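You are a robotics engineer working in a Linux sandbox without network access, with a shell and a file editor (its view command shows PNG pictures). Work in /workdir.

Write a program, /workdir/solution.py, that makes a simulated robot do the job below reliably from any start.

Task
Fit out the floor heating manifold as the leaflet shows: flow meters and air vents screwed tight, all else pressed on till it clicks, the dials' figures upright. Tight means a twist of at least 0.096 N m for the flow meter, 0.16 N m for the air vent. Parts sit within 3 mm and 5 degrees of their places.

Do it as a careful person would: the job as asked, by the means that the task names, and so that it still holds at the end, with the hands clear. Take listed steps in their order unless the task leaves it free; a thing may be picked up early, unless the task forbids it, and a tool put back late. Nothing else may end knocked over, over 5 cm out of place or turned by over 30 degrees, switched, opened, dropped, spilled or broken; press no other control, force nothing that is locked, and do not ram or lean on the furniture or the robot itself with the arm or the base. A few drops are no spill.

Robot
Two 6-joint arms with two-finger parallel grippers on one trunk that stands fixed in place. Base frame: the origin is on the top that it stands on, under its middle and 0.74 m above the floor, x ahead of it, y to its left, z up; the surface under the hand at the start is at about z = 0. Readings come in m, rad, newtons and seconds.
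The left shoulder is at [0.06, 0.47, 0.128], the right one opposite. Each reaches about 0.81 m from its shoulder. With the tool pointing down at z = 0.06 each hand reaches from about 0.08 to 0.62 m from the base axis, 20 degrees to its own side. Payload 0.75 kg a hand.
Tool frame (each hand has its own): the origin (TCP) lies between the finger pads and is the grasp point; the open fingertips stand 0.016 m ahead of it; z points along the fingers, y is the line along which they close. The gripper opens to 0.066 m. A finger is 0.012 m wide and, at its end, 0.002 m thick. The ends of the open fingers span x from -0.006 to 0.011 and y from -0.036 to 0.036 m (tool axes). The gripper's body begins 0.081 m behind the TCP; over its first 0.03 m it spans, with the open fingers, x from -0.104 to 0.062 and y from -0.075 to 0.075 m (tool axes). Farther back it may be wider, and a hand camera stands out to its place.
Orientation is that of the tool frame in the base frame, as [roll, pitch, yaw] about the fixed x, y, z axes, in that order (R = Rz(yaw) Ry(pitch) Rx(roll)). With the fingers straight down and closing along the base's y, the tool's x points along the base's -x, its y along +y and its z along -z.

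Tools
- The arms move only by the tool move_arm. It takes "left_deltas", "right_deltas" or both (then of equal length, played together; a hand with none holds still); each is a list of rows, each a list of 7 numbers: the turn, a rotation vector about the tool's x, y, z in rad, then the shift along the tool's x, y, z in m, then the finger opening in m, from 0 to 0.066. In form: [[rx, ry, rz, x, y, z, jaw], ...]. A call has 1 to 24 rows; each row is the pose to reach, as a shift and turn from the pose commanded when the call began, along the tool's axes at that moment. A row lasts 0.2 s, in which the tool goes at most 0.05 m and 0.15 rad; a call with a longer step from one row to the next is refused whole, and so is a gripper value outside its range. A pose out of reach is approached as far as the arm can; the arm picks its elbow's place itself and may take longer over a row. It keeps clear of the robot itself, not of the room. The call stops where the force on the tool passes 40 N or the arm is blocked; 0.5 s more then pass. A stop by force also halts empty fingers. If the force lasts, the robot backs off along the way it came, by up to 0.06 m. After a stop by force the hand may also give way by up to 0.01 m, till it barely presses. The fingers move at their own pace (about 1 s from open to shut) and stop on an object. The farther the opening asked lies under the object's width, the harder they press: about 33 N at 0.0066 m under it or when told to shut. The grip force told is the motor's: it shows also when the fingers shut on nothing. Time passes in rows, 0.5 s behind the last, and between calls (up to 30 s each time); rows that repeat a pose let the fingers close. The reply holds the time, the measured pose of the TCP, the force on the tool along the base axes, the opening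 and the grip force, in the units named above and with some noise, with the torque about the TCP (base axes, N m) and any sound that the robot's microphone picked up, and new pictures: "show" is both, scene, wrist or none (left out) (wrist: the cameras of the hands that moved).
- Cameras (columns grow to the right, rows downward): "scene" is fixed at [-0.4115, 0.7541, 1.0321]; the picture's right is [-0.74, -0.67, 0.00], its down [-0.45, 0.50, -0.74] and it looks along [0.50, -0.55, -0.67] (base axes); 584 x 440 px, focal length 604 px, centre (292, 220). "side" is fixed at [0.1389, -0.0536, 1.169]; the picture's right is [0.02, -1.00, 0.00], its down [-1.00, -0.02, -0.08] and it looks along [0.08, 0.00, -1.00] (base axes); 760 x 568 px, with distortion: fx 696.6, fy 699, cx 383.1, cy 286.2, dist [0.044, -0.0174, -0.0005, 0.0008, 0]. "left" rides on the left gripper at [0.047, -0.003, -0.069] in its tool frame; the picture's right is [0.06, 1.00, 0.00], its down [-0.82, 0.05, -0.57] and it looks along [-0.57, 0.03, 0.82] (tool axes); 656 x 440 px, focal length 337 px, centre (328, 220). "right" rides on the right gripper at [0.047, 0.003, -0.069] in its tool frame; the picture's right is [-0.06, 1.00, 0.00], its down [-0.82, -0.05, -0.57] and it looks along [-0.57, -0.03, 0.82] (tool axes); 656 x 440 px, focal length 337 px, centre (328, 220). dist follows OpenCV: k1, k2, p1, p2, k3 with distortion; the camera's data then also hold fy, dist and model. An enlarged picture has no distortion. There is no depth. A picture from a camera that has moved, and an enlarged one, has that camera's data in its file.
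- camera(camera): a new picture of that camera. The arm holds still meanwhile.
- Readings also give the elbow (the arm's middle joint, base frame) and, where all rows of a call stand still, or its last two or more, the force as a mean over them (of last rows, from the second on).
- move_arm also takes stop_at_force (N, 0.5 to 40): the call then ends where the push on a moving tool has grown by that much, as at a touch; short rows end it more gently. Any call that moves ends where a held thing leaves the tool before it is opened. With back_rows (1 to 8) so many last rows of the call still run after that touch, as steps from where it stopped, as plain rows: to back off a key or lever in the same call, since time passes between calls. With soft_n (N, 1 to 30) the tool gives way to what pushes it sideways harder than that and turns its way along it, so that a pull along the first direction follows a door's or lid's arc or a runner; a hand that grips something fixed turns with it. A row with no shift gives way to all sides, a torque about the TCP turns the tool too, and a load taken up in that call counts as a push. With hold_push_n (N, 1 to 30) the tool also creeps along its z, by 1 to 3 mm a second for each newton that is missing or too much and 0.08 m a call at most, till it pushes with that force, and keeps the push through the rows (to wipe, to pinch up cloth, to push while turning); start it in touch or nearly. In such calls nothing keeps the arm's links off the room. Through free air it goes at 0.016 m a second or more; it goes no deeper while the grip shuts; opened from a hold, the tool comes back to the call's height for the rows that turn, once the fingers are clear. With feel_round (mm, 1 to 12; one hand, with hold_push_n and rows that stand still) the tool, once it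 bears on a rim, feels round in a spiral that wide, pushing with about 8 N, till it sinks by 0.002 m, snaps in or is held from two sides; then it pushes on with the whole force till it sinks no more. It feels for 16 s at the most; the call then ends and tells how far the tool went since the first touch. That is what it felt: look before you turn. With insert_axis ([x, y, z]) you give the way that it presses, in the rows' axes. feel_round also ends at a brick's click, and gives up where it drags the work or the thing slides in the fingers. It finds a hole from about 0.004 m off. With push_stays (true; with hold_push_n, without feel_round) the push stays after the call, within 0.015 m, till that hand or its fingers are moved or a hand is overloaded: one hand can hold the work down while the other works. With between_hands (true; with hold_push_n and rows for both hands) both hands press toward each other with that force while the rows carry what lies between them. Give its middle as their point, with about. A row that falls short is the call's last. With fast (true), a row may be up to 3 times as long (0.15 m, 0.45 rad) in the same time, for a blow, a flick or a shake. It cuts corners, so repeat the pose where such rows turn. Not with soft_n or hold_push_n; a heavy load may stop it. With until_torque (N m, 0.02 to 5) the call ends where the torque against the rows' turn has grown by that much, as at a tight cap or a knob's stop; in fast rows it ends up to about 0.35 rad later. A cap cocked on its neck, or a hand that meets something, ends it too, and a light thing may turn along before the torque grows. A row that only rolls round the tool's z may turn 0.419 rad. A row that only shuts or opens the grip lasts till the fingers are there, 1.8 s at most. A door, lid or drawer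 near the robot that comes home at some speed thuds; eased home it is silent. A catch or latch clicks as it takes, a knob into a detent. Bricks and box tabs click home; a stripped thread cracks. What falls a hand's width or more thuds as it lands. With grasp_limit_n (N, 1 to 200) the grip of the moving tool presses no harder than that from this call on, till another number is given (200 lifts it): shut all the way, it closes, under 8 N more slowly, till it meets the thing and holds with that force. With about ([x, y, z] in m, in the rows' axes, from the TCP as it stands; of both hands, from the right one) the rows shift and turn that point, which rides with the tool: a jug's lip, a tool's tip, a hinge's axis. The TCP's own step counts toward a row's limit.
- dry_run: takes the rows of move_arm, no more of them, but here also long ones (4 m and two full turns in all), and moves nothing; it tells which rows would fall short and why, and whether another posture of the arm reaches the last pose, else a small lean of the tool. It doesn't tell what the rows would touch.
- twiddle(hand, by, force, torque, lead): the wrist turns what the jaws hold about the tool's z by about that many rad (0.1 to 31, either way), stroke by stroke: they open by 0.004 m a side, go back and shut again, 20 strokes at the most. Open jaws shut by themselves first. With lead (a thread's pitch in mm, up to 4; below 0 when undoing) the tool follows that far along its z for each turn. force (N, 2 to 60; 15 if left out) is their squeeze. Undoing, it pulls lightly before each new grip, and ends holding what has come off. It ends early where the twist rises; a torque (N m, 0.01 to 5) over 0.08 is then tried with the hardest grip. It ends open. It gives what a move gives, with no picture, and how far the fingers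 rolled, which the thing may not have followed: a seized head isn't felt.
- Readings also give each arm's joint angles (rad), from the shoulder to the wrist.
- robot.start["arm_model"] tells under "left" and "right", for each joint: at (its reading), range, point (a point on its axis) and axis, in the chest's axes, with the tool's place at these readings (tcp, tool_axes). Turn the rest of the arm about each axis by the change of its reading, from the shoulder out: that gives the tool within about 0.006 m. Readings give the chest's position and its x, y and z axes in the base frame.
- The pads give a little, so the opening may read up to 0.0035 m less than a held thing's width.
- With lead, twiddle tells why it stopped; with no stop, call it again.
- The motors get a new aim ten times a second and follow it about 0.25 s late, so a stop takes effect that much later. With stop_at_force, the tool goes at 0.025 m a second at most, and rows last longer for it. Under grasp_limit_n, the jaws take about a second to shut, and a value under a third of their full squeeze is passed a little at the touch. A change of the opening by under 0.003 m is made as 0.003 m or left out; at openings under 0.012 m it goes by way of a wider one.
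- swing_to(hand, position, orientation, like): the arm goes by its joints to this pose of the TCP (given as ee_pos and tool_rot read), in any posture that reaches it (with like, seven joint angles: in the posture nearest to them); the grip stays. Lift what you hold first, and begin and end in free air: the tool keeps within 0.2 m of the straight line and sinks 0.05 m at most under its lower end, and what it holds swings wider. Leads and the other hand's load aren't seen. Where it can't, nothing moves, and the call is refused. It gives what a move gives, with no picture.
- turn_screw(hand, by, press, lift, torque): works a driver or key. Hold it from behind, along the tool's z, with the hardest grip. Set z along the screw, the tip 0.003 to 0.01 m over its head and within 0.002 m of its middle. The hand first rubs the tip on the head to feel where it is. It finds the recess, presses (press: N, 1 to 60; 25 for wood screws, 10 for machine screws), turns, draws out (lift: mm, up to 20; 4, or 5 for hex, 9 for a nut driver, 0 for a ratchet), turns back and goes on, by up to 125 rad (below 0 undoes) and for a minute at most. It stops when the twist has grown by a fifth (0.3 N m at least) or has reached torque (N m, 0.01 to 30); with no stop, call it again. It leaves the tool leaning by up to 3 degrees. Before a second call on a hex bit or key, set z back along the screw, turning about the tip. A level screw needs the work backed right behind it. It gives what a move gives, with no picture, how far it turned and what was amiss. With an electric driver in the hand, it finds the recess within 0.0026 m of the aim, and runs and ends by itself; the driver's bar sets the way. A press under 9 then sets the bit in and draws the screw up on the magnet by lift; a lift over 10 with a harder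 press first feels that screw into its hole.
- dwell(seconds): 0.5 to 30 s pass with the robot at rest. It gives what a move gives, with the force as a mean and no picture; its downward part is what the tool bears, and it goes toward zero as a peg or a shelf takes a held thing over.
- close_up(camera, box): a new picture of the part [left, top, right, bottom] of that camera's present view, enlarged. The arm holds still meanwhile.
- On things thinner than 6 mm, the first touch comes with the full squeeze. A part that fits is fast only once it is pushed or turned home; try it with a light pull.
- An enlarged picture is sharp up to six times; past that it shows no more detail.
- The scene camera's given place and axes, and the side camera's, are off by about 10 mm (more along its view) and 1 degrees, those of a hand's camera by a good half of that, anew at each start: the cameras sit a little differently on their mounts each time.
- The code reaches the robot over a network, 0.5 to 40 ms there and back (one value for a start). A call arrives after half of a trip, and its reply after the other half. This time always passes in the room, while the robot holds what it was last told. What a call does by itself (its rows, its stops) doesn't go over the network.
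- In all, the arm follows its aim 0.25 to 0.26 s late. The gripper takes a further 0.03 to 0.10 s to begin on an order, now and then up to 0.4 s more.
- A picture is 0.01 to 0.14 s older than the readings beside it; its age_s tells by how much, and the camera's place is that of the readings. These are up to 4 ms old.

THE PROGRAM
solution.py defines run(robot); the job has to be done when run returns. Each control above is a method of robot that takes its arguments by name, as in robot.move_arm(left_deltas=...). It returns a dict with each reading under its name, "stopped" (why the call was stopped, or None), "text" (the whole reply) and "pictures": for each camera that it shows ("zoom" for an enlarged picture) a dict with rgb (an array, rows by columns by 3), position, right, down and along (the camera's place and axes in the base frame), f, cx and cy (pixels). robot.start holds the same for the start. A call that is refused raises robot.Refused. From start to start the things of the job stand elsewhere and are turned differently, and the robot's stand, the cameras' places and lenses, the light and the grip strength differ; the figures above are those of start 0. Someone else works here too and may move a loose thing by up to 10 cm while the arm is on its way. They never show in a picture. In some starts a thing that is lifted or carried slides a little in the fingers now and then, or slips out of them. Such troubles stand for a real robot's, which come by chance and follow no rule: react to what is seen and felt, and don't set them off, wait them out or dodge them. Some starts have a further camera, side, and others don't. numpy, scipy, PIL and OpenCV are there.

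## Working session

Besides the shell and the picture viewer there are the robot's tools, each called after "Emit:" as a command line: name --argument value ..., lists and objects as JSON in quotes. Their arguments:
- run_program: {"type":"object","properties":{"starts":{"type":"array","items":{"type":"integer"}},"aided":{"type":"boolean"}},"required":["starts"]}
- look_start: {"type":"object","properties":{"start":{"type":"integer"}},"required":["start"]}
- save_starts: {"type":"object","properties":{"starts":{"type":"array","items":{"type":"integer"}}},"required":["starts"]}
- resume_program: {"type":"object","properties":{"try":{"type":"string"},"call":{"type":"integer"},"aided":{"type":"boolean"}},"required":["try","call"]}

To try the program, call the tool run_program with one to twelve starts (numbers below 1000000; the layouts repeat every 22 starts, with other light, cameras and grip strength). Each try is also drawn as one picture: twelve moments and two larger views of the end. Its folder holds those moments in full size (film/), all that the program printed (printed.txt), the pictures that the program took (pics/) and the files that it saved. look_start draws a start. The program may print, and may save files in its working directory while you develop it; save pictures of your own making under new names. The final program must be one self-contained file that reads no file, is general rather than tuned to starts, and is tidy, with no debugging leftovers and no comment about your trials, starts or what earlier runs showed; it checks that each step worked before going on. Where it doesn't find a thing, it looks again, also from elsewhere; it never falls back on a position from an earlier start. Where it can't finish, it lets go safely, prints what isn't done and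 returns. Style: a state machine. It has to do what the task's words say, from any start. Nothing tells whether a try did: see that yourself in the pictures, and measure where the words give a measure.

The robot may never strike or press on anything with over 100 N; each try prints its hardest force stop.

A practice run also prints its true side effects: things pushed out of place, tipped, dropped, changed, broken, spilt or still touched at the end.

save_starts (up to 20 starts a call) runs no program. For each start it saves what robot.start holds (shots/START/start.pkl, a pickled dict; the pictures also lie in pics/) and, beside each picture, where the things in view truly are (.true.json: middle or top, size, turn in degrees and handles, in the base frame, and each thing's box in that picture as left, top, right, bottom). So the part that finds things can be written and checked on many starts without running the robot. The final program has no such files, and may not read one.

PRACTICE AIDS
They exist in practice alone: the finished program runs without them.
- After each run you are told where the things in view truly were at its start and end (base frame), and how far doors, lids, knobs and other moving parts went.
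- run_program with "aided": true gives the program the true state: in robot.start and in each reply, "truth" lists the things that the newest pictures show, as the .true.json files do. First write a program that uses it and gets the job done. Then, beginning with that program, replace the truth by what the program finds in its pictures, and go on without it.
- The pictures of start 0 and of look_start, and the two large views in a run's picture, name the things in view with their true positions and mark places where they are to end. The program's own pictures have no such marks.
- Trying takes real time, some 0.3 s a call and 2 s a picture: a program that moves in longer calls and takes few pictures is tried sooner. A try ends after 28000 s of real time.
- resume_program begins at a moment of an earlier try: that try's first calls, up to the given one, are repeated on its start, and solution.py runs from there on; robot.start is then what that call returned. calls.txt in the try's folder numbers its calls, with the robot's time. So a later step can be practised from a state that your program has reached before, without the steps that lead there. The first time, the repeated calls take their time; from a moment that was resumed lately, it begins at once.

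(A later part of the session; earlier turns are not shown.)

```bash
cd /workdir; cat src/d_view.py; cat src/e_hand.py; cat harness.py; cat h_cap.py
```

```text
# ---------------------------------------------------------------- pictures

@dataclass
class Fit:
    pose: Pose
    information: np.ndarray  # on a twist about the pivot, from the picture alone
    share: float             # of the edge points in view that were found
    count: int               # of the edge points in view

    @property
    def worth(self):
        return self.share * self.count ** 0.4


class View:
    """A picture, the pose of its camera (right, down, along) and the pixels that the hand hides."""

    def __init__(self, picture, camera):
        self.rgb = picture["rgb"]
        self.f, self.centre = picture["f"], np.array([picture["cx"], picture["cy"]]) - 0.5
        self.camera, self.anchored = camera, False
        self.hidden = np.zeros(self.rgb.shape[:2], np.uint8)
        self.size = np.array(self.rgb.shape[1::-1])
        level = max(float(np.median(self.rgb[::8, ::8].max(2))), 60.0)
        self.smooth = cv2.GaussianBlur(self.rgb.astype(np.float32) / level, (0, 0), 0.7)

    def project(self, points):
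        local = self.camera.inv(points)
        return local[..., :2] / np.maximum(local[..., 2:], 1e-3) * self.f + self.centre

    def rays(self, pixels):
        flat = (np.asarray(pixels, float) - self.centre) / self.f
        return np.concatenate([flat, np.ones_like(flat[..., :1])], -1) @ self.camera.R.T

    def on_level(self, pixels, height):
        rays = self.rays(pixels)
        return self.camera.p + rays * (height - self.camera.p[2]) / np.minimum(rays[..., 2:], -1e-3)

    def hide(self, points, margin=3):
        """Marks the hull of these points as hidden."""
        depth = self.camera.inv(points)[:, 2] - 0.02
        ahead, behind = depth > 0, depth <= 0
        if not ahead.any():
            return
        share = (depth[ahead, None] / (depth[ahead, None] - depth[behind]))[..., None]
        cuts = points[ahead, None] + share * (points[behind] - points[ahead, None])
        hull = cv2.convexHull(self.project(np.r_[points[ahead], cuts.reshape(-1, 3)]).round().astype(np.int32))
        cv2.fillConvexPoly(self.hidden, hull, 1)
        cv2.polylines(self.hidden, [hull], True, 1, 2 * margin)

    def shows(self, pixels, border=2):
        inside = ((pixels >= border) & (pixels <= self.size - 1 - border)).all(-1)
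        return inside & (self.at(self.hidden, pixels) == 0)

    def at(self, image, pixels):
        index = np.clip(np.rint(pixels), 0, self.size - 1).astype(int)
        return image[index[..., 1], index[..., 0]]

    def trace(self, edges):
        """The edge points in view, their pixels and their outward normals in the picture."""
        pixels = self.project(edges.point)
        keep = self.shows(pixels)
        edges, pixels = edges[keep], pixels[keep]
        along = unit(self.project(edges.point + 1e-4 * edges.along) - pixels)
        normals = np.c_[along[:, 1], -along[:, 0]]
        outward = ((self.project(edges.point + 1e-4 * edges.out) - pixels) * normals).sum(1)
        return edges, pixels, normals * np.where(outward < 0, -1, 1)[:, None]

    def crossings(self, pixels, normals, material, reach):
        """Offsets along each normal at which the material seems to end, and their strengths."""
        offsets = np.arange(-reach - 2, reach + 3)
        sideways = np.c_[normals[:, 1], -normals[:, 0]]
        line = pixels[:, None] + offsets[None, :, None] * normals[:, None]
        values = 0
        for side in (-1.2, 0, 1.2):
            where = (line + side * sideways[:, None]).astype(np.float32)
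            values = values + cv2.remap(self.smooth, where, None, cv2.INTER_LINEAR, borderMode=cv2.BORDER_REPLICATE)
        values = np.einsum("ijk,ik->ij", values, MIX[material]) / 3
        slope = (values[:, 2:] - values[:, :-2]) / 2
        left, middle, right = slope[:, :-2], slope[:, 1:-1], slope[:, 2:]
        peak = (middle > left) & (middle >= right) & (middle > 0.008) & self.shows(line[:, 2:-2], 1)
        fine = 0.5 * (left - right) / np.minimum(left - 2 * middle + right, -1e-9)
        strength = np.where(peak, middle ** 2 / (middle ** 2 + 0.03 ** 2), 0)
        best = np.argsort(-strength, 1)[:, :4]
        return np.take_along_axis(offsets[2:-2] + np.clip(fine, -1, 1), best, 1), np.take_along_axis(strength, best, 1)

    def fit(self, edges_at, pose, pivot, spread, reaches=(8, 3)):
        """Moves a model onto its edges in the picture.

        edges_at(pose) gives the model's edges. The columns of spread are the twists
        about the pivot by which the pose may be off, one standard deviation each.
        """
        start, state = pose, np.zeros(spread.shape[1])
        for reach in reaches:
            edges, pixels, normals = self.trace(edges_at(pose))
            if len(edges) < 12:
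                return Fit(pose, np.zeros((6, 6)), 0.0, len(edges))
            offsets, strengths = self.crossings(pixels, normals, edges.material, reach)
            local = self.camera.inv(edges.point)
            pull = np.c_[normals, -(normals * local[:, :2]).sum(1) / local[:, 2]] * (self.f / local[:, 2:])
            pull = pull @ self.camera.R.T
            slopes = np.c_[np.cross(edges.point - pivot - (spread @ state)[3:], pull), pull]
            rows, base = slopes @ spread, state
            for width in np.geomspace(reach * 0.6, max(0.8, reach * 0.15), 8):
                miss = offsets - (rows @ (state - base))[:, None]
                odds = strengths * np.exp(-0.5 * (miss / width) ** 2)
                odds = odds / (odds.sum(1, keepdims=True) + 0.15)
                weight, trust = odds.sum(1), 0.25 / width ** 2
                normal = trust * (rows.T * weight) @ rows + np.eye(len(state))
                state = state + np.linalg.solve(normal, trust * rows.T @ (odds * miss).sum(1) - state)
            pose = start.twisted(spread @ state, pivot)
        found = (np.minimum(2 * strengths, 1) * (np.abs(miss) < 1.3)).max(1)
        return Fit(pose, trust * (slopes.T * weight) @ slopes, float(found.mean()), len(edges))

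    def search(self, edges, reach, turns=(0,), scales=(1,), shrink=2, keep=3):
        """The best slides of a model across the picture, as (pixels before, pixels after) of its edge points."""
        edges, pixels, normals = self.trace(edges)
        if len(edges) < 12:
            return []
        pick = np.linspace(0, len(edges) - 1, min(len(edges), 250)).astype(int)
        edges, pixels, normals = edges[pick], pixels[pick], normals[pick]
        small = cv2.resize(self.smooth, None, fx=1 / shrink, fy=1 / shrink, interpolation=cv2.INTER_AREA)
        free = cv2.resize(self.hidden, small.shape[1::-1], interpolation=cv2.INTER_NEAREST) == 0
        span = int(np.ceil(reach / shrink))
        sectors = np.rint(np.arctan2(normals[:, 1], normals[:, 0]) / (np.pi / 6)).astype(int) % 12
        maps = {}
        for material in set(edges.material):
            mixed = small @ MIX[material]
            du, dv = (cv2.Sobel(mixed, cv2.CV_32F, *order, scale=1 / 8) for order in ((1, 0), (0, 1)))
            for sector in set(sectors[edges.material == material]):
                c, s, _ = heading(sector * np.pi / 6)
                slope = np.maximum(c * du + s * dv - np.abs(c * dv - s * du), 0)
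                value = np.where(free, slope / (slope + 0.03), 0.15).astype(np.float32)
                maps[material, sector] = np.pad(cv2.GaussianBlur(value, (0, 0), 1.0), span, constant_values=0.15)
        middle, results = pixels.mean(0), []
        for angle in turns:
            for scale in scales:
                moved = middle + scale * (pixels - middle) @ turn(angle * Z)[:2, :2].T
                cells = np.clip((moved + 0.5) // shrink, 0, np.array(small.shape[1::-1]) - 1).astype(int)
                total = sum(maps[m, s][v:v + 2 * span + 1, u:u + 2 * span + 1]
                            for m, s, (u, v) in zip(edges.material, sectors, cells))
                peaks = np.argwhere(total == cv2.dilate(total, np.ones((7, 7))))
                results += [(total[v, u], moved + (np.array([u, v]) - span) * shrink) for v, u in peaks]
        results.sort(key=lambda result: -result[0])
        chosen = []
        for _, after in results[:60]:
            if len(chosen) < keep and all(norm(after - other).mean() > 2.5 * shrink for other in chosen):
                chosen.append(after)
        return [(edges.point, after) for after in chosen]

    def locate(self, edges_at, pose, pivot, spread, reach, **options):
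        """Like fit, for a model that may be up to reach pixels off."""
        best = Fit(pose, np.zeros((6, 6)), 0.0, 0)
        for points, pixels in self.search(edges_at(pose), reach, **options):
            state = np.zeros(spread.shape[1])
            for _ in range(3):
                images = [self.project(Pose().twisted(spread @ (state + nudge), pivot)(points)).ravel()
                          for nudge in np.r_[[0 * state], 0.01 * np.eye(len(state))]]
                rows = (np.array(images[1:]) - images[0]).T / 0.01
                trust = 2.0 / len(points)
                state = state + np.linalg.solve(trust * rows.T @ rows + np.eye(len(state)),
                                                trust * rows.T @ (pixels.ravel() - images[0]) - state)
            shift = spread @ state
            result = self.fit(edges_at, pose.twisted(shift, pivot), pivot + shift[3:], spread, (10, 5, 3))
            best = max(best, result, key=lambda fit: fit.worth)
        return best


# ---------------------------------------------------------------- arm and hand

HANDS = ("left", "right")
SIDE = {"left": 1, "right": -1}
UPPER_ARM, FOREARM, HAND_LENGTH = np.array([0.05955, 0, 0.3]), 0.3, 0.1998
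JOINT_RANGE = np.array([[-3.05, 3.05], [-1.81, 1.22], [0.04, 3.10], [-3.05, 3.05], [0.2, 2.19], [-3.05, 3.05]]).T


def shoulder(hand):
    return np.array([0.06, 0.47 * SIDE[hand], 0.128])


def links(hand, q):
    """Upper arm, forearm and tool at these six joint angles, as poses of shoulder, elbow and TCP."""
    upper = Pose(shoulder(hand), about_z(q[0]) @ about_y(q[1]))
    fore = upper @ Pose(UPPER_ARM, about_y(q[2]))
    wrist = fore @ Pose(FOREARM * Z, about_z(q[3]) @ about_y(q[4]) @ about_z(q[5]))
    return upper, fore, wrist.shifted(HAND_LENGTH * wrist.axis)


def forward(hand, q):
    return links(hand, q)[2]


def inverse(hand, pose):
    """The joint angles for a pose of the TCP, elbow up, or None where the arm is too short."""
    x, y, z = pose.p - HAND_LENGTH * pose.axis - shoulder(hand)
    upper, offset = math.hypot(*UPPER_ARM), math.atan2(UPPER_ARM[0], UPPER_ARM[2])
    cosine = (x * x + y * y + z * z - upper ** 2 - FOREARM ** 2) / (2 * upper * FOREARM)
    if abs(cosine) > 1:
        return None
    bend, waist = math.acos(cosine), math.atan2(y, x)
    lean = math.atan2(math.hypot(x, y), z) - math.atan2(FOREARM * math.sin(bend), upper + FOREARM * cosine)
    M = (about_z(waist) @ about_y(lean + bend)).T @ pose.R
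    return np.array([waist, lean - offset, bend + offset, math.atan2(M[1, 2], M[0, 2]),
                     math.acos(min(1, max(-1, M[2, 2]))), math.atan2(M[2, 1], -M[2, 0])])


def jacobian(function, values, step=1e-5):
    """How the pose that a function gives turns and shifts with each of its values."""
    here = function(values)
    columns = []
    for nudge in step * np.eye(len(values)):
        there = function(values + nudge)
        spin = there.R @ here.R.T
        columns.append(np.r_[spin[2, 1], spin[0, 2], spin[1, 0], there.p - here.p] / step)
    return np.array(columns).T


# Cross sections of a finger in mm, in tool axes: z, x from and to, y from and to beyond the half opening.
FINGER = np.array([[16, -0.5, 9.5, -0.6, 2], [0, -6, 13, 0.8, 7.5], [-30, -15.7, 18.9, 3.5, 20.3],
                   [-44, -22, 28, 5, 29], [-66, -26, 33, 5.5, 29]]) * MM


def finger_hulls(jaw):
    """The corners of the fingers' outer and inner halves, in tool axes."""
    return [np.array([[x, side * (y + jaw / 2), z] for z, *rest in sections for x in rest[:2] for y in rest[2:]])
            for sections in (FINGER[:3], FINGER[2:]) for side in (-1, 1)]


def finger_edges(jaw):
    """The outlines of the fingers as the hand's own camera sees them, in tool axes."""
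    pieces = []
    for side in (-1, 1):
        inner, outer, tip, back, front = (np.array([x * MM, side * (y * MM + jaw / 2), z * MM]) for x, y, z in (
            (-0.5, -0.6, 14.6), (9.5, -0.6, 14.6), (9.5, 0.1, 14.6), (-15.7, 3.5, -31.4), (18.9, 20.3, -31.4)))
        for start, end, inward, count in ((tip, front, -side * Y - X, 24), (inner, outer, side * Y - Z, 8),
                                          (inner, back, side * Y + X, 24)):
            share = (np.arange(count)[:, None] + 0.7) / (count + 0.4)
            pieces.append(Edges.of(start + share * (end - start), unit(end - start), inward, "bright"))
    return Edges.join(pieces)


def picture_pose(picture):
    axes = np.array([picture["right"], picture["down"], picture["along"]]).T
    return Pose(picture["position"], Rotation.from_matrix(axes).as_matrix())


def read_pose(reply, hand):
    return Pose(reply[f"{hand}_ee_pos"], Rotation.from_euler("xyz", reply[f"{hand}_tool_rot"]).as_matrix())


def joint_signs(hand):
    return np.array([-SIDE[hand], 1, 1, -SIDE[hand], 1, -SIDE[hand]])


def read_joints(reply, hand):
    """The six joint readings, refined by the finer reading of the tool's pose."""
    q = np.delete(reply[f"{hand}_joint angles"], 2) * joint_signs(hand)
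    weights = np.r_[1, 1, 1, 3, 3, 3]
    slopes = weights[:, None] * jacobian(lambda angles: forward(hand, angles), q)
    miss = weights * forward(hand, q).twist_to(read_pose(reply, hand))
    return q + np.linalg.solve(slopes.T @ slopes + 0.5 * np.eye(6), slopes.T @ miss)


class Calibration:
    """A Kalman filter on where the hands and their cameras truly are, in the manifold's frame.

    Its state is the manifold's place (x, y, z, turn) and, for each hand, the offsets of
    the joints, the error of the camera's mount and a small error that holds near one posture only.
    """
    NEARBY = np.r_[[0.12 * DEG] * 3, [0.5 * MM] * 3]
    FLOOR = np.diag(np.r_[[0.05 * DEG] * 3, [0.15 * MM] * 3] ** 2)

    def __init__(self, start):
        per_hand = np.r_[np.array([1.2, 1, 1.2, 3, 3, 3, 0.5, 0.5, 0.3]) * DEG, [5 * MM] * 3, self.NEARBY]
        self.covariance = np.diag(np.r_[0.05, 0.08, 1 * MM, 2 * DEG, per_hand, per_hand] ** 2)
        self.state = np.r_[0.33, -0.05, np.zeros(38)]
        self.slot = {hand: [slice(4 + 18 * i + k, 10 + 18 * i + k) for k in (0, 6, 12)] for i, hand in enumerate(HANDS)}
        self.drawn = {hand: read_pose(start, hand).inv @ picture_pose(start["pictures"][hand]) for hand in HANDS}
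        self.posture = {hand: np.zeros(6) for hand in HANDS}

    def bench(self, state=None):
        state = self.state if state is None else state
        return Pose(state[:3], about_z(state[3]))

    def offsets(self, hand):
        return self.state[self.slot[hand][0]]

    def nearness(self, hand, q):
        return math.exp(-((q - self.posture[hand]) ** 2).sum() / 0.5)

    def tool(self, hand, q, state=None):
        """Where the TCP is when the joints read q."""
        state = self.state if state is None else state
        offsets, _, nearby = (state[part] for part in self.slot[hand])
        pose = self.bench(state).inv @ forward(hand, q + offsets)
        return pose.twisted(nearby * self.nearness(hand, q), pose.p)

    def mount(self, hand, state=None):
        state = self.state if state is None else state
        return self.drawn[hand].twisted(state[self.slot[hand][1]], self.drawn[hand].p)

    def camera(self, hand, q, state=None):
        return self.tool(hand, q, state) @ self.mount(hand, state)

    def joints(self, hand, pose):
        """What the joints read when the TCP is at this pose, or None where the arm is too short."""
        offsets, _, nearby = (self.state[part] for part in self.slot[hand])
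        q = inverse(hand, self.bench() @ pose)
        if q is not None and (nearness := self.nearness(hand, q - offsets)) > 0.01:
            q = inverse(hand, self.bench() @ pose.twisted(-nearness * nearby, pose.p))
        return None if q is None else q - offsets

    def move_to(self, hand, q):
        part, kept = self.slot[hand][2], self.nearness(hand, q)
        self.state[part] *= kept
        self.covariance[part] *= kept
        self.covariance[:, part] *= kept
        self.covariance[part, part] += np.diag(self.NEARBY ** 2) * (1 - kept ** 2)
        self.posture[hand] = q

    def loosen(self, hand):
        """Allows for a hand being farther off than the earlier views suggest."""
        extra = np.zeros(len(self.state))
        extra[self.slot[hand][0]], extra[self.slot[hand][2]] = 0.25 * DEG, 8 * self.NEARBY
        self.covariance = self.covariance + np.diag(extra ** 2)

    def seeming(self, camera_at, pivot):
        """Where a fixed point would seem to be to the camera as now believed, given the true state."""
        believed = camera_at(self.state)
        return lambda state: believed @ camera_at(state).inv @ Pose(pivot)

    def spread(self, camera_at, pivot):
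        slopes = jacobian(self.seeming(camera_at, pivot), self.state)
        return np.linalg.cholesky(slopes @ self.covariance @ slopes.T + self.FLOOR)

    def absorb(self, camera_at, pivot, fit):
        """Takes in the fit of a model that is known to lie at the origin."""
        seeming, seen = self.seeming(camera_at, pivot), fit.pose @ Pose(pivot)
        information = np.linalg.solve(np.eye(6) + fit.information @ self.FLOOR, fit.information)
        state = self.state
        for _ in range(3):
            slopes = jacobian(seeming, state)
            cross = self.covariance @ slopes.T
            gain = cross @ np.linalg.solve(np.eye(6) + information @ slopes @ cross, information)
            state = self.state + gain @ (seeming(state).twist_to(seen) + slopes @ (state - self.state))
        covariance = self.covariance - gain @ cross.T
        self.state, self.covariance = state, (covariance + covariance.T) / 2


# ================= development harness (not part of the final program)
import os as _os, pickle as _pk, time as _time, sys as _sys, traceback as _tb, json as _json
np.set_printoptions(precision=1, suppress=True, linewidth=200)
_S = {'clock': 0, 'calls': 0, 'n': 0, 'log': []}
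def say(*a): print('%.0f #%d' % (_S['clock'], _S['calls']), *a, file=open('dev.txt', 'a'))
def _tw(t): return t * np.r_[[1 / DEG] * 3, [1e3] * 3]
class _Robot:
    def __init__(s, r): s.__dict__.update(r=r, start=r.start, Refused=r.Refused)
    def __getattr__(s, name):
        if name.startswith('__'): raise AttributeError(name)
        def f(**k):
            _S['calls'] += 1
            try: r = getattr(s.r, name)(**k)
            except s.Refused: _S['calls'] -= 1; raise
            _S['clock'] = r.get('clock', _S['clock'])
            extra = [l for l in r['text'].split('\n') if l and not l.startswith(('clock', 'left_', 'right_', 'left joints allow', 'right joints allow', 'chest', 'stops so', 'taken', 'truth'))]
            if extra and name not in ('camera', 'close_up'): say('      !', name, str(extra)[:420])
            return r
        return f
def _wrap(cls, name, after):
    old = getattr(cls, name)
    def new(s, *a, **k):
        t = _time.process_time(); r = old(s, *a, **k); _S['t' + name] = _S.get('t' + name, 0) + _time.process_time() - t
        after(s, r, *a, **k); return r
    setattr(cls, name, new)
_COL = [(255,0,255),(0,255,0),(255,255,0),(0,255,255),(255,0,0),(0,0,255),(255,0,0)]
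def _keep(view, tag, *E):
    im = view.rgb.copy()
    for e in E:
        e, px, n = view.trace(e)
        for p, m in zip(px, e.material): cv2.circle(im, tuple((p * 16).round().astype(int).tolist()), 12, _COL[m], -1, cv2.LINE_AA, 4)
    cv2.imwrite('o%04d_%s.jpg' % (_S['calls'], tag), im[..., ::-1], [1, 88])
def _desc(p): return '%s %s tilt %.0f d%.1f' % (p.kind.name, (p.middle * 1e3).round(), np.arccos(np.clip(p.pose.axis[2], -1, 1)) / DEG, p.doubt * 1e3)
_old_absorb = Calibration.absorb
def _absorb(s, at, pivot, fit): _S['fit'] = '%.2f %d %s' % (fit.share, fit.count, _tw(Pose(pivot).twist_to(fit.pose @ Pose(pivot)))); _old_absorb(s, at, pivot, fit)
Calibration.absorb = _absorb
def _look(s, v, arm):
    say('    look', arm.hand[0], _S['fit'] if v.anchored else 'free'); _S['view'] = v
    _pk.dump(dict(rgb=v.rgb, f=v.f, centre=v.centre, cam=(v.camera.p, v.camera.R), tool=(arm.tool.p, arm.tool.R), jaw=arm.jaw, hand=arm.hand, q=arm.q, bench=s.calibration.state[:4].copy(), leaflet=(s.leaflet.p, s.leaflet.R), state=_S.get('state'),
                  held=s.held and (s.held.kind.name, s.held.pose.p, s.held.pose.R), seats=[(t.filled, t.done) for t in s.seats], loose=[(p.kind.name, p.pose.p, p.pose.R, p.doubt) for p in s.loose], other=[a.q for a in s.arms]), open('v%04d.pk' % _S['calls'], 'wb'))
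_wrap(Room, 'look', _look)
def _scan(s, r, arm, view):
    _keep(view, 'scan', *[p.kind.shape.edges(p.pose, view.camera.p) for p in s.loose]); now = {id(p): _desc(p) for p in s.loose}; was = _S.get('known', {})
    say('    scan missing', [s.missing(k) for k in KINDS], 'interest %.0f' % s.interest.sum(), '+', [d for i, d in now.items() if i not in was], '-', [d for i, d in was.items() if i not in now]); _S['known'] = now; _S.setdefault('refs', []).extend(s.loose)
_wrap(Room, 'scan', _scan)
_old_locate = View.locate
def _locate(s, *a, **k): _S['first'] = _S.get('prev'); _S['prev'] = _S.get('last'); f = _S['last'] = _old_locate(s, *a, **k); return f
View.locate = _locate
def _held(s, r, arm, view):
    H = s.held.pose; say('    held', r, '%.2f/%.2f/%.2f %d' % (_S['first'].share, _S['prev'].share, _S['last'].share, _S['last'].count), 'slid', _tw((arm.tool @ H).twist_to(_S['last'].pose)), 'mid', s.held.middle * 1e3, 'lean %.1f %.1f' % (np.arctan2(H.axis[0], -H.axis[2]) / DEG, np.arcsin(H.axis[1]) / DEG), 'jaw %.1f' % (arm.jaw * 1e3))
    _keep(view, 'held', s.held.kind.shape.edges(arm.tool @ H, view.camera.p))
_wrap(Room, 'sight_held', _held)
def _seated(s, r, arm, view, seat):
    f = _S['last']; say('    seated', seat.name, r is not None, '%.2f %d' % (f.share, f.count), _tw(seat.at(seat.home).twist_to(f.pose))); _keep(view, 'seated', seat.kind.shape.edges(f.pose, view.camera.p))
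_wrap(Room, 'sight_seated', _seated)
def _choose(s, p):
    say('  pick', p and (p.arm.hand, _desc(p.part), 'lean %.0f' % (np.arctan2(-p.grip.pose.axis[0], -p.grip.pose.axis[2]) / DEG) + " w%.0f %s" % (p.grip.width * 1e3, "relay" if p.relay else "" if p.shove is None else "SHOVE %s" % (p.shove * 1e3)), 'spin %.0f' % (p.spin / DEG), 'score %.1f' % (p.score * 1e3)))
_wrap(Chooser, 'choose', _choose)
def _line(s, r, goal, *a, **k):
    if _S.get('state') in ('GRASP', 'SET_DOWN', 'SHOVE') and k.get('step'): say('      line z %.1f' % (goal.p[2] * 1e3), _tw(goal.twist_to(s.tool))[3:], 'F', s.force)
_wrap(Arm, 'line', _line)
_wrap(Arm, 'press', lambda s, r, tool, point, force: say('      press %.0f' % force, 'z %.1f' % (point[2] * 1e3), _tw(tool.twist_to(s.tool)), 'F', s.force))
def _follow(s, r, path, *a, **k):
    if 'lead' in k: say('      turn %.0f twist %.2f z %.1f jaw %.1f' % (len(path) * 10, s.twist, s.tool.p[2] * 1e3, s.jaw * 1e3), 'F', s.force, 'T', np.array(_S['reply'][s.hand + '_ft_torque']) * 100)
_wrap(Arm, 'follow', _follow)
_wrap(Space, 'strokes', lambda s, r, *a: say('    strokes', s.arm.hand, 'lean %.0f angle %.0f' % (r.lean / DEG, r.angle / DEG)))
_wrap(Room, 'next_vantage', lambda *a, **k: None)
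_wrap(Space, 'route', lambda s, r, *a, **k: r and r[1] < 1 and say('    route pace', r[1], len(r[0])))
class _Pickler(_pk.Pickler):
    def persistent_id(s, o):
        if isinstance(o, _Robot): return 'robot'
        if isinstance(o, Kind): return o.name
        if isinstance(o, State): return 'S:' + o.name
    def reducer_override(s, o):
        if isinstance(o, type) and globals().get(o.__name__) is o and o.__module__ == __name__: return eval, ('__import__("builtins")._G[%r]' % o.__name__,)
        return NotImplemented
class _Unpickler(_pk.Unpickler):
    def persistent_load(s, i): return _S['robot'] if i == 'robot' else State[i[2:]] if i[:2] == 'S:' else next(k for k in KINDS if k.name == i)
import builtins as _b; _b._G = globals()
_old_step = Job.step
def _step(s, state):
    _S['state'] = state.name; say(state.name, s.seat.name if s.seat and state.name in ('INSERT', 'SCREW') else '')
    with open('j%04d.pk' % _S['calls'], 'wb') as f: _Pickler(f).dump((s, state, _S['calls']))
    r = _old_step(s, state)
    return _HOOK(s, state, r)
Job.step = _step
def _HOOK(job, state, nxt): return nxt
_RESUME = None
def run(robot):
    R = _S['robot'] = _Robot(robot)
    try:
        if _RESUME:
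            job, state, _S['calls'] = _Unpickler(open(_RESUME, 'rb')).load(); R.start = _pk.load(open(_os.path.dirname(_RESUME) + '/start.pk', 'rb'))
        else:
            job, state = Job(R), State.LOCATE
        _pk.dump(R.start, open('start.pk', 'wb'))
        job.run(state)
    except Exception:
        say(_tb.format_exc()); print('crashed')
    say({k: round(v) for k, v in _S.items() if k[0] == 't'}, 'cpu', round(_time.process_time()))
_old_take = Arm.take
def _take(s, reply):
    _old_take(s, reply); _S['reply'] = reply
Arm.take = _take
_old_send = Arm.send
def _send(s, aims, **o):
    try: _old_send(s, aims, **o)
    finally:
        with open('moves.pk', 'ab') as f: _pk.dump((_S['calls'], _S.get('state'), s.hand, np.array(aims), s.q, s.force, np.array(_S['reply'][s.hand + '_ft_torque']), s.jaw, _S['clock']), f)
Arm.send = _send

_wrap(Job, 'sink', lambda s, r, offset, rim, floor: say('      sink off', offset[:2] * 1e3, 'rim %+.1f depth %.1f' % ((rim - s.seat.gate) * 1e3, (rim - r) * 1e3), 'at', (s.held_end - s.seat.spot)[:2] * 1e3, 'F', s.arm.force))
_old_read = read_dial
def read_dial(view, pose):
    r = _old_read(view, pose); say('    dial', r and '%.1f' % (np.arctan2(r.R[1, 0], r.R[0, 0]) / DEG)); return r
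def _HOOK(job,state,nxt):
    if job.mishaps>14 or _S['clock']>2400: return State.FINISH if state is not State.FINISH and nxt is not State.END else nxt
    return nxt
```

```bash
cd /workdir; grep -h "seated locking" runs/037*/dev.txt runs/036*/dev.txt 2>/dev/null | awk '{print $6,$7,$8,$9,$10,$11,$12,$13,$14,$15,$16,$17}' | head -120; ls runs | head -80 | tr '\n' ' '
```

```text
3 True 0.66 99 [-4.6 2.6 0. -0.5 -1. -0.7]  
4 True 0.64 98 [-1.2 4.2 -0. -0.7 0. -1. ] 
2 True 0.69 100 [-2.8 2.4 -0. -0.6 -0.6 -0.1]  
1 True 0.64 101 [ 2.3 1.8 -0. -0.3 0.3 -0.3] 
4 True 0.79 100 [ 4.5 2.1 0. -0.5 0.9 -0.4] 
3 True 0.75 100 [-2.9 2.2 -0. -0.5 -0.8 -0. ] 
2 True 0.77 99 [-5. 1.4 -0. -0.3 -1.4 0. ] 
1 True 0.76 100 [ 3.8 -1. -0. 0.9 0.4 -1.2] 
4 True 0.72 100 [ 2.1 1.5 0. -0.2 0.1 -0.4] 
3 True 0.79 100 [-0.6 1.2 -0. -0. 0.1 -0. ] 
2 True 0.73 99 [-4. -0.3 -0. 0.1 -1.1 -0.5]  
1 True 0.80 102 [ 1.8 1.6 0. 0.3 -0.1 0. ]
2 True 0.80 101 [ 4.1 1.2 0. -0.3 1.2 0.1] 
3 True 0.78 100 [-3.3 3.1 0. -0.7 -0.8 -0.2]  
1 True 0.83 101 [ 0.1 0.9 -0. -0.1 -0. -0.2] 
4 True 0.65 100 [ 0.1 3.1 0. -0.5 0.3 -0.6] 
2 True 0.84 101 [-5.1 0.9 -0. -0.3 -1.1 0.1]  
3 True 0.72 100 [-3.4 -1. -0. 0.9 -0.2 -1.2]  
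4 True 0.76 100 [-2.8 -1.4 -0. 1.1 0. -1. ] 
1 True 0.75 100 [-1.8 1.1 -0. -0.4 0. 0. ] 
2 True 0.85 101 [-3.8 -1.7 -0. 0.4 -0.9 0.4]  
3 True 0.81 101 [-3.1 2.3 -0. -0.6 -0.6 0.6]  
4 True 0.82 99 [-2.1 2.5 0. -0.5 -0.2 0.3]  
1 True 0.80 101 [-1.8 -1.3 0. 0.3 0.1 -0.4]  
4 True 0.73 100 [-2.5 -2.8 0. 0.4 -0. -0.9]  
3 True 0.75 100 [-2.2 1.1 -0. -0.2 -0.1 -0.3]  
2 True 0.77 101 [-0.1 1.1 0. 0.1 0. 0. ] 
1 True 0.77 99 [ 1.2 0.1 0. -0.1 0.1 0.4] 
2 True 0.71 99 [ 4. 1.2 -0. 0.1 0.4 -1.1] 
3 True 0.81 99 [-3.5 3.1 -0. -0.5 -0.5 -0.7]  
4 True 0.66 99 [-3.1 0.1 -0. 0.6 -0. -1.4]  
1 True 0.78 100 [-2.6 0.9 -0. 0. 0.1 -0.5]  
2 True 0.74 100 [ 4.6 3.1 -0. -0.6 1.1 -0.4] 
3 True 0.75 101 [-2.7 3.8 0. -0.8 -0.5 -0.5]  
4 True 0.73 100 [ 1.1 3.1 -0. -0.3 0.8 -1.4] 
1 True 0.60 101 [-3.1 1.8 -0. -0.4 -0.7 -0.2]  
2 True 0.75 101 [-4. 2.2 -0. -0.4 -0.7 -0.3]  
3 True 0.74 100 [-3. 2.8 0. -0.6 -0.8 0.1]  
4 True 0.81 100 [-2.7 -1.7 -0. 1.1 -0.1 -1.1]  
1 True 0.76 101 [-1.9 0.2 0. 0. 0.1 -0.3]  
4 True 0.84 99 [ 5. 0.9 -0. -0.2 0.9 -0.4] 
3 True 0.73 100 [-1.3 1.9 -0. -0.5 -0. 0.1]  
2 True 0.79 100 [ 5.1 0.2 0. -0. 1.1 -0.1] 
1 True 0.80 99 [ 4.1 3.3 -0. -0.8 0.9 0.2] 
3 True 0.85 100 [-3.3 3.1 0. -0.7 -0.8 -0.3]  
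4 True 0.66 99 [-3.3 1.8 -0. -0. -0.5 -0.6]  
2 True 0.68 100 [-2.2 1.5 0. -0.4 -0.5 0.2]  
1 True 0.65 99 [ 0.9 2.6 0. -0.6 -0.1 -0.1] 
4 True 0.79 100 [ 3.1 3.5 0. -0.7 0.6 -0.7] 
1 True 0.69 99 [-0. 2.9 0. -0.3 0.1 -0.3]  
3 True 0.66 100 [-2.7 1.2 -0. -0.3 -0.3 -0. ] 
2 True 0.79 101 [ 0.1 1.7 0. -0.1 0. -0.1] 
2 True 0.84 99 [ 4.7 0.2 0. -0.2 1. -0.3] 
3 True 0.79 99 [-3.1 -1.8 -0. 1. -0. -1.3]  
4 True 0.74 99 [-0.4 3.7 0. -0.5 0.4 -0.7]  
1 True 0.72 100 [-1.7 0.2 0. -0.1 -0.2 0.1]  
4 True 0.82 99 [ 3.2 3.3 0. -0.7 0.6 -0.4] 
3 True 0.78 100 [-1.9 -0. 0. 0.1 -0.2 0.2]  
2 True 0.74 62 [ 0.6 0.6 -0. -0.5 0.1 0.6] 
1 True 0.68 100 [ 1. 2.7 -0. -0.5 0. 0.2] 
1 True 0.76 99 [-3.2 2.8 0. -0.6 -0.8 0.1]  
2 True 0.80 99 [-4. 2.4 0. -0.7 -0.9 -0. ] 
3 True 0.79 99 [-2.8 3.7 0. -0.7 -0.5 -0.4]  
4 True 0.77 99 [-0.2 4.3 -0. -0.7 0.2 -0.6]  
2 True 0.75 99 [ 3.7 1.6 -0. -0.4 0.9 -0. ]
3 True 0.81 100 [-2. 2.9 -0. -0.7 -0.5 0.3]  
1 True 0.69 86 [-2.8 0.9 -0. 0. -0.3 0.3]  
4 True 0.79 101 [-1.3 1. -0. -0. -0. 0. ] 
2 True 0.76 99 [-3.9 -0.1 -0. 0. -0.9 -0.2]  
3 True 0.87 99 [-3.4 3.2 0. -0.8 -0.7 0.3]  
4 True 0.81 98 [-0.4 3.7 -0. -0.8 0.2 -0.4]  
1 True 0.79 100 [-0.8 0.2 0. -0.1 -0. -0.1]  
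2 True 0.76 98 [-4.2 -2.2 -0. 0.3 -0.7 -0.6]  
3 True 0.69 100 [-3.6 2.8 -0. -0.5 -0.5 -0.5]  
4 True 0.74 100 [-3.2 3.5 -0. -0.5 -0.5 -0.4]  
1 True 0.72 99 [-2.1 -0.9 0. 0.5 0.1 -0.2]  
3 True 0.80 99 [-3.8 2.3 -0. -0.5 -0.8 -0.1]  
4 True 0.75 101 [-1.6 2.6 -0. -0.5 -0.3 0.2]  
2 True 0.82 98 [-1.9 -0.5 0. 0. -0. -0.2]  
1 True 0.75 104 [ 1.8 -0.9 0. 0.1 0.6 -0.4] 
3 True 0.78 101 [-2.7 2.8 -0. -0.8 -0.7 -0.3]  
4 True 0.65 101 [-2.3 2.6 0. -0.4 -0.3 -0. ] 
2 True 0.78 100 [-1.6 1.1 -0. -0. -0.1 0. ] 
1 True 0.84 102 [ 0.8 1.1 -0. -0.1 0. 0.4] 
2 True 0.77 98 [ 4.5 2.8 -0. -0.5 1. -0.2] 
3 True 0.72 98 [-4.5 3. 0. -0.5 -0.8 -0.6]  
4 True 0.73 100 [-3.7 3.7 -0. -0.8 -0.9 -0.1]  
1 True 0.85 88 [ 0.5 -0.3 0. -0.1 0. -1.3] 
3 True 0.82 101 [-2.4 3.1 0. -0.8 -0.7 0.5]  
4 True 0.86 99 [-2.1 -1.7 -0. 0.9 -0. -0.9]  
2 True 0.72 100 [-1.1 1.8 -0. -0.5 -0.4 0.3]  
1 True 0.84 101 [ 0.2 1.2 0. -0.2 0.2 0.3] 
003_start1 004_start1 005_start1 006_start1 006_start2 006_start3 006_start4 006_start5 006_start6 007_start1 008_start1 009_start1 009_start2 009_start3 010_start1 011_start1 012_start3 013_start25 013_start3 013_start47 014_start25 014_start3 015_start0 016_start0 016_start22 016_start44 016_start66 017_start22 018_start44 019_start0 019_start1 019_start10 019_start2 019_start3 019_start4 019_start5 019_start6 019_start7 019_start8 019_start9 020_start10 020_start11 020_start12 020_start13 020_start14 020_start15 020_start2 020_start5 020_start6 020_start7 020_start9 021_start16 021_start39 021_start62 021_start85 022_start100 022_start16 022_start17 022_start18 022_start19 022_start20 022_start21 022_start62 022_start94 023_start100 024_start39 025_start62 026_start62 027_start62 028_start0 028_start10 028_start17 028_start19 028_start2 028_start20 028_start21 028_start3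 028_start4 028_start6 028_start7 
```

```bash
cd /workdir; cat src/g_arm.py; sed -n 1,235p src/b_shapes.py
```

```text
# ---------------------------------------------------------------- moving an arm

COMPLIANCE = np.array([2.2, 2.2, 2.2, 13, 8, 20]) * 1e-3  # rad per N m
WRIST_FRICTION = 0.04  # N m
PAD_GIVE = 2 * MM
REST = np.array([0.0, -0.3, 1.6, 0, 1.85, 0])


class Mishap(Exception):
    """A move that could not be made, or that did not end as it should."""


def joint_lag(hand, q, way):
    """How far the command has to lead each joint against sag and friction, moving this way (-1 to 1)."""
    upper, fore, tool = links(hand, q)
    wrist = fore(FOREARM * Z)
    masses = ((0.8, (upper.p + fore.p) / 2), (0.7, (fore.p + wrist) / 2), (1.0, wrist + tool.R @ [-0.01, 0, 0.07]))
    joints = ((upper.p, Z, 0), (upper.p, upper.R[:, 1], 0), (fore.p, fore.R[:, 1], 1), (wrist, fore.axis, 2),
              (wrist, fore.R @ about_z(q[3])[:, 1], 2), (wrist, tool.axis, 2))
    load = np.array([sum(9.8 * mass * (axis[1] * (centre - point)[0] - axis[0] * (centre - point)[1])
                         for mass, centre in masses[first:]) for point, axis, first in joints])
    friction = 1e-3 * (np.array([1.8, 2.8, 3, 3.5, 4.3, 4]) + 1.5 * np.abs(load))
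    return way * friction - COMPLIANCE * load - np.array([0, 0.0021, 0, 0, 0, 0])


class Arm:
    """One arm, moved by its joints so that their friction and give can be allowed for."""

    def __init__(self, robot, hand, calibration):
        self.robot, self.hand, self.calibration = robot, hand, calibration
        self.grip, self.width, self.clicked, self.leaning = JAW_OPEN, 0, False, False
        self.take(robot.start)
        self.aim, self.in_step = self.q + joint_lag(hand, self.q, 0), False

    def take(self, reply):
        self.q = read_joints(reply, self.hand)
        self.jaw = reply[f"{self.hand}_opening"]
        self.force = np.array(reply[f"{self.hand}_ft_force"])
        self.twist = -np.array(reply[f"{self.hand}_ft_torque"]) @ read_pose(reply, self.hand).axis
        for sound in re.findall("snap|pop", " ".join(re.findall("heard:.*", reply.get("text", "")))):
            self.clicked = sound == "snap"

    @property
    def tool(self):
        return self.calibration.tool(self.hand, self.q)

    @property
    def at_rest(self):
        return np.abs(self.q - REST)[:3].max() < 0.2

    @property
    def holding(self):
        return self.grip == 0 and self.jaw > 2 * MM and abs(self.jaw + PAD_GIVE - self.width) < 5.5 * MM

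    def solids(self, q):
        upper, fore, tool = (self.calibration.bench().inv @ link for link in links(self.hand, q))
        return (placed([box(-45, 100, -45, 45, 0, 340)], upper) + placed([post(0, 0, 48, 0, 340)], fore)
                + placed([box(-125, 63, -76, 76, -200, -70), box(-26, 31, -60, 60, -70, 16)], tool))

    def joints(self, pose):
        return self.calibration.joints(self.hand, pose)

    def reach(self, pose, near):
        q = self.joints(pose)
        if q is None or np.abs(q - near).max() > 1:
            raise Mishap("a pose is out of reach")
        return q

    def command(self, control, **arguments):
        try:
            reply = control(**arguments)
        except self.robot.Refused as refusal:
            raise Mishap(f"refused: {refusal}") from None
        self.take(reply)
        leant, self.leaning = self.leaning, "leant on" in reply["text"]
        if reply["stopped"]:
            self.falter(reply["stopped"])
        if "out of reach" in reply["text"]:
            self.falter("a pose is out of reach")
        if self.leaning and not leant:
            self.falter("the arm touched something")

    def falter(self, reason):
        """Gives up a move. The aim is known only roughly from here on, till the next swing."""
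        self.aim, self.in_step = self.q, False
        raise Mishap(reason)

    def swing(self, q):
        """Goes to a posture by an absolute command, after which the aim is known exactly."""
        aim = q + joint_lag(self.hand, q, np.tanh((q - self.q) / 0.02))
        pose = forward(self.hand, aim)
        self.command(self.robot.swing_to, hand=self.hand, position=pose.p.tolist(),
                     orientation=Rotation.from_matrix(pose.R).as_euler("xyz").tolist(),
                     like=np.insert(aim * joint_signs(self.hand), 2, 0).tolist())
        self.aim, self.in_step = aim, True

    def send(self, aims, **options):
        """Plays these joint aims, a row each."""
        for batch in np.array_split(np.array(aims), math.ceil(len(aims) / 24)):
            start = forward(self.hand, self.aim).inv
            steps = [start @ forward(self.hand, aim) for aim in batch]
            rows = np.array([[*turn_vector(step.R), *step.p, min(self.grip, JAW_OPEN)] for step in steps])
            self.command(self.robot.move_arm, **{f"{self.hand}_deltas": rows.tolist()}, **options)
            self.aim = batch[-1]
            if np.abs(self.aim - self.q).max() > 0.15:
                self.falter("the arm fell short")

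    def play(self, aims, step, spin=0.135):
        """Passes through these aims in rows of about this step and spin, and gives the arm a row to catch up."""
        way = np.array([self.aim, *aims])
        way = np.concatenate([way[:1]] + [np.linspace(a, b, 2 + int(np.abs(b - a).max() / 0.1))[1:]
                                          for a, b in zip(way, way[1:])])
        poses = [forward(self.hand, aim) for aim in way]
        twists = np.array([a.twist_to(b) for a, b in zip(poses, poses[1:])])
        rows = np.max([norm(twists[:, :3]) / spin, norm(twists[:, 3:]) / step,
                       np.abs(np.diff(way[:, :5], axis=0)).max(1) / 0.17], 0)
        rows = np.r_[0, np.cumsum(rows + 1e-6)]
        moments = np.r_[np.linspace(0, rows[-1], 1 + math.ceil(rows[-1]))[1:], rows[-1]]
        aims = np.array([np.interp(moments, rows, joint) for joint in way.T]).T
        self.send(aims, **({"fast": True} if spin > 0.15 else {}))

    def follow(self, path, step=0.045, spin=0.135, way=0, lead=0):
        """Moves through these postures. way: how the joints that stay still are to lean on their friction."""
        aims, before = [], self.q
        for q in path:
            way = np.clip(way + (q - before) / 0.004, -1, 1)
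            lag = joint_lag(self.hand, q, way) + lead
            aims += [before + lag, q + lag]
            before = q
        self.play(aims, step, spin)

    def bearing_down(self, point, force):
        """The way and the lead with which the hand presses straight down through a point with about this force."""
        slopes = jacobian(lambda angles: self.calibration.tool(self.hand, angles), self.q)
        sinking = np.linalg.solve(slopes, np.r_[0, 0, 0, -3 * MM * Z])
        wrench = np.r_[np.cross(point - self.tool.p, -force * Z), -force * Z]
        return {"way": np.clip(sinking / 0.004, -1, 1), "lead": COMPLIANCE * (slopes.T @ wrench)}

    def line(self, goal, step=0.02, within=None):
        """Moves the tool straight to a pose, and then corrects it till it is within so much of it."""
        start, path = self.tool, [self.q]
        count = 1 + int(norm(goal.p - start.p) / 0.015 + norm(start.twist_to(goal)[:3]) / 0.15)
        for k in range(count):
            path.append(self.reach(start.toward(goal, (k + 1) / count), path[-1]))
        self.follow(path[1:], step)
        for _ in range(3 if within else 0):
            if norm((goal.p - self.tool.p) * (1, 1, 0.4)) > within:
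                self.nudge(path[-1])

    def nudge(self, q):
        """A small correction: joints that have to turn back first take up their friction."""
        need, lag = q - self.q, self.aim - self.q
        edge = joint_lag(self.hand, q, 0.85 * np.sign(need))
        lag = np.where(need * (edge - lag) > 0, edge, lag)
        self.play([np.where(np.abs(need) < 0.0012, self.aim, q + lag)], 2.5 * MM)

    def press(self, tool, point, force):
        q, bearing = self.reach(tool, self.q), self.bearing_down(point, force)
        self.play([q + joint_lag(self.hand, q, bearing["way"]) + bearing["lead"]], 3 * MM)

    def relax(self, force=0):
        """Stops pressing, but for this force."""
        self.play([self.q + joint_lag(self.hand, self.q, 0) + self.bearing_down(self.tool.p, force)["lead"]], 0.03)

    def settle(self):
        self.send([self.aim])

        self.grip = opening
        self.settle()

    def pinch(self, *widths):
        """Shuts the fingers on something of one of these widths."""
        self.set_grip(0)
        self.width = min(widths, key=lambda width: abs(self.jaw + PAD_GIVE - width))
        self.check_hold()

    def check_hold(self):
        if not self.holding:
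            raise Mishap("the part is not in the grip")


# ---------------------------------------------------------------- shapes and their edges

# For each material, a mix of red, green and blue that rises where the material ends.
# An edge between two materials is read in the mix of the one listed first.
MIXES = {
    "dark": (1.0, 0.0, -0.6),
    "red": (-0.2, 1.0, 0.0),
    "blue": (1.0, 0.0, -0.3),
    "brass": (-0.22, 0.0, 1.0),
    "white": (0.5, 0.0, -1.0),
    "wood": (-0.8, 0.0, 0.8),
    "bright": (-0.5, -0.5, 0.0),
}
MATERIALS = list(MIXES)
MIX = np.array(list(MIXES.values()), np.float32)
DOT_SPACING = 3 * MM


@dataclass
class Edges:
    """Points on edges, each with its direction, the way out of its material and that material."""
    point: np.ndarray
    along: np.ndarray
    out: np.ndarray
    material: np.ndarray

    def __len__(self):
        return len(self.point)

    def __getitem__(self, keep):
        return Edges(self.point[keep], self.along[keep], self.out[keep], self.material[keep])

    def placed(self, pose):
        return Edges(pose(self.point), self.along @ pose.R.T, self.out @ pose.R.T, self.material)

    @staticmethod
    def of(point, along, out, material):
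        point, along, out = np.broadcast_arrays(point, along, out)
        return Edges(point, along, out, np.full(len(point), MATERIALS.index(material)))

    @staticmethod
    def join(pieces):
        if not pieces:
            return Edges.of(np.zeros((0, 3)), X, Y, "dark")
        return Edges(*(np.concatenate([getattr(piece, name) for piece in pieces])
                       for name in ("point", "along", "out", "material")))


class Lathe:
    """A turned shape round the z axis.

    The profile runs up the outside and down the inside. Each of its rows is
    radius and height in mm, and the material from there to the next row. A fourth
    entry names the mix in which to read an outline at that row, if not its material's.
    """

    def __init__(self, *profile, step=1.5 * MM):
        self.r, self.z = np.array([row[:2] for row in profile], float).T * MM
        self.skin = [row[2] for row in profile[:-1]]
        self.outline = [row[3] if len(row) > 3 else None for row in profile]
        self.run = unit(np.c_[np.diff(self.r), np.diff(self.z)])
        self.normal = np.c_[self.run[:, 1], -self.run[:, 0]]
        self.radius, self.bottom, self.top = self.r.max(), self.z.min(), self.z.max()
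        self.middle, self.step = (self.bottom + self.top) / 2 * Z, step
        self.closed = profile[0][:2] == profile[-1][:2]
        self.hull = np.array([r * heading(k * np.pi / 6) + z * Z for k in range(12) for r, z in zip(self.r, self.z)])

    def dots(self):
        """Points spread evenly over the surface, their normals and their materials."""
        lengths = np.hypot(np.diff(self.r), np.diff(self.z))
        dots = []
        for band, length in enumerate(lengths):
            count = int(np.pi * (self.r[band] + self.r[band + 1]) * length / DOT_SPACING ** 2)
            for k in range(count):
                radial, run = heading(2.4 * k), (0.1 + 0.8 * (k + 0.5) / count) * length * self.run[band]
                point = (self.r[band] + run[0]) * radial + (self.z[band] + run[1]) * Z
                normal = self.normal[band, 0] * radial + self.normal[band, 1] * Z
                dots.append((point, normal, MATERIALS.index(self.skin[band])))
        return [np.array(column) for column in zip(*dots)]

    def seen_dots(self, pose, eye, every=1):
        """The dots that an eye sees, their materials and how squarely each of them faces it."""
        (points, normals, materials), eye = (column[::every] for column in self.dots), pose.inv(eye)
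        facing = (unit(eye - points) * normals).sum(1)
        keep = facing > 0.25
        keep[keep] = ~self.covers(points[keep], eye)
        return pose(points[keep]), materials[keep], facing[keep]

    def covers(self, points, eye):
        """Whether the shape lies between each point and the eye."""
        ray = unit(eye - points)[:, None, :]
        start = points[:, None, :]
        r0, z0, dr, dz = self.r[:-1], self.z[:-1], np.diff(self.r), np.diff(self.z) + 1e-6
        slope = dr / dz
        level, rise = r0 + slope * (start[..., 2] - z0), slope * ray[..., 2]
        a = (ray[..., :2] ** 2).sum(-1) - rise ** 2 + 1e-12
        b = (ray[..., :2] * start[..., :2]).sum(-1) - level * rise
        square = b * b - a * ((start[..., :2] ** 2).sum(-1) - level ** 2)
        root = np.sqrt(np.maximum(square, 0))
        hit = np.zeros(a.shape, bool)
        for reach in ((root - b) / a, (-root - b) / a):
            share = (start[..., 2] + reach * ray[..., 2] - z0) / dz
            hit |= (square > 0) & (reach > 0.6 * MM) & (share >= 0) & (share <= 1)
        return hit.any(1)

    def rim(self, before, after, eye, step):
        """The edge between two bands of the profile, where it is an outline or a change of material."""
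        r, z = self.r[after], self.z[after]
        angles = np.linspace(0, 2 * np.pi, max(10, int(2 * np.pi * r / step)), endpoint=False)
        radial = np.c_[np.cos(angles), np.sin(angles), 0 * angles]
        point, along = r * radial + z * Z, np.cross(Z, radial)
        bands = (before, after)
        normals = [self.normal[k, 0] * radial + self.normal[k, 1] * Z for k in bands]
        facing = [((eye - point) * n).sum(1) > 0 for n in normals]
        skins = [self.skin[k] for k in bands]
        found = []
        if self.normal[before] @ self.run[after] < 0:
            for k in (0, 1):
                if skins[k]:
                    outline = Edges.of(point, along, normals[0] + normals[1], self.outline[after] or skins[k])
                    found.append(outline[facing[k] & ~facing[1 - k]])
        if skins[0] != skins[1]:
            k = min((0, 1), key=lambda i: MATERIALS.index(skins[i]) if skins[i] else len(MATERIALS))
            out = (self.run[bands[k], 0] * radial + self.run[bands[k], 1] * Z) * (1 - 2 * k)
            found.append(Edges.of(point, along, out, skins[k])[facing[0] & facing[1]])
        return found

    def flanks(self, band, eye, step):
        """The two lines along which the eye's rays graze a band of the profile."""
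        nr, nz = self.normal[band]
        length = np.hypot(np.diff(self.r)[band], np.diff(self.z)[band])
        if nr < 0.05 or length < 1.5 * MM or not self.skin[band]:
            return []
        cosine = (nr * self.r[band] + nz * (self.z[band] - eye[2])) / (nr * norm(eye[:2]) + 1e-9)
        if abs(cosine) >= 1:
            return []
        count = int(np.ceil(length / step))
        distance = ((np.arange(count) + 0.5) / count * length)[:, None]
        found = []
        for side in (-1, 1):
            radial = heading(np.arctan2(eye[1], eye[0]) + side * np.arccos(cosine))
            along = self.run[band, 0] * radial + self.run[band, 1] * Z
            start = self.r[band] * radial + self.z[band] * Z
            found.append(Edges.of(start + distance * along, along, nr * radial + nz * Z, self.skin[band]))
        return found

    def edges(self, pose, eye, step=None):
        """The edges that an eye sees of the shape at this pose."""
        eye, step = pose.inv(eye), step or self.step
        found = []
        for band in range(len(self.skin)):
            if band or self.closed:
                found += self.rim(band - 1, band, eye, step)
            found += self.flanks(band, eye, step)
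        found = Edges.join(found)
        lifted = found.point + 0.1 * MM * unit(found.out)
        return found[~self.covers(lifted, eye)].placed(pose)


def box(x0, x1, y0, y1, z0, z1):
    """A solid from sizes in mm: the pose of its middle, its half sizes, and whether it is round."""
    low, high = np.array([x0, y0, z0]) * MM, np.array([x1, y1, z1]) * MM
    return Pose((low + high) / 2), (high - low) / 2, False


def post(x, y, radius, z0, z1):
    return *box(x - radius, x + radius, y - radius, y + radius, z0, z1)[:2], True


def placed(solids, pose):
    return [(pose @ middle, half, is_round) for middle, half, is_round in solids]


class Solids:
    """Boxes and cylinders, to test lines of sight and clearances against."""

    def __init__(self, solids):
        self.middle = np.array([solid[0].p for solid in solids])[:, None]
        self.axes = np.array([solid[0].R for solid in solids])
        self.half = np.array([solid[1] for solid in solids])[:, None]
        self.round = np.array([solid[2] for solid in solids])[:, None]

    def hulls(self):
        """For each solid, points whose convex hull it is."""
        corners = np.array([(x, y, z) for x in (-1, 1) for y in (-1, 1) for z in (-1, 1)])
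        rims = np.array([heading(k * np.pi / 6) + z * Z for k in range(12) for z in (-1, 1)])
        return [(rims if is_round else corners) * half @ axes.T + middle
                for middle, axes, half, is_round in zip(self.middle, self.axes, self.half, self.round)]

    def covers(self, points, eye):
        """Whether a solid lies between each point and the eye."""
        ray = unit(eye - points)
        start, ray = (points + 1.5 * MM * ray - self.middle) @ self.axes, ray @ self.axes + 1e-9
        near, far = (-self.half - start) / ray, (self.half - start) / ray
        enter, leave = np.minimum(near, far).max(2), np.maximum(near, far).min(2)
        a, b = (ray[..., :2] ** 2).sum(2), (ray[..., :2] * start[..., :2]).sum(2)
        square = b * b - a * ((start[..., :2] ** 2).sum(2) - (self.half[..., 0] - 0.4 * MM) ** 2)
        root = np.sqrt(np.maximum(square, 0))
        enter = np.where(self.round, np.maximum(enter, (-root - b) / a), enter)
        leave = np.where(self.round, np.minimum(leave, (root - b) / a), leave)
        return ((leave > np.maximum(enter, 0)) & (enter < norm(eye - points))).any(0)

    def past(self, shape, eye):
        """For a shape at any pose, the edges that an eye sees of it past these solids."""
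        def edges_at(pose):
            edges = shape.edges(pose, eye)
            return edges[~self.covers(edges.point, eye)]
        return edges_at

    def gaps(self, points, chosen=slice(None)):
        x, y, z = np.abs((points - self.middle[chosen]) @ self.axes[chosen]).transpose(2, 0, 1)
        half, is_round = self.half[chosen], self.round[chosen]
        x, y = np.where(is_round, np.sqrt(x * x + y * y), x), np.where(is_round, 0, y)
        x, y, z = x - half[..., 0], y - half[..., 1], z - half[..., 2]
        outside = np.sqrt(np.maximum(x, 0) ** 2 + np.maximum(y, 0) ** 2 + np.maximum(z, 0) ** 2)
        return outside + np.minimum(np.maximum(np.maximum(x, y), z), 0)

    def clearance(self, points, radii, enough):
        """The least gap between these balls and the solids, or enough if it is more than that."""
        middle = points.mean(0)
        near = self.gaps(middle[None])[:, 0] < (norm(points - middle) + radii).max() + enough
        return (self.gaps(points, near) - radii).min(initial=enough)


def rectangle_edges(centre, u, v, material, step):
    """The border of the rectangle with this centre and these half sides."""
    pieces = []
    for along, out in ((u, v), (u, -v), (v, u), (v, -u)):
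        count = max(2, int(2 * norm(along) / step))
        share = (np.arange(count)[:, None] + 0.5) / count * 2 - 1
        pieces.append(Edges.of(centre + out + share * along, unit(along), unit(out), material))
    return Edges.join(pieces)
```

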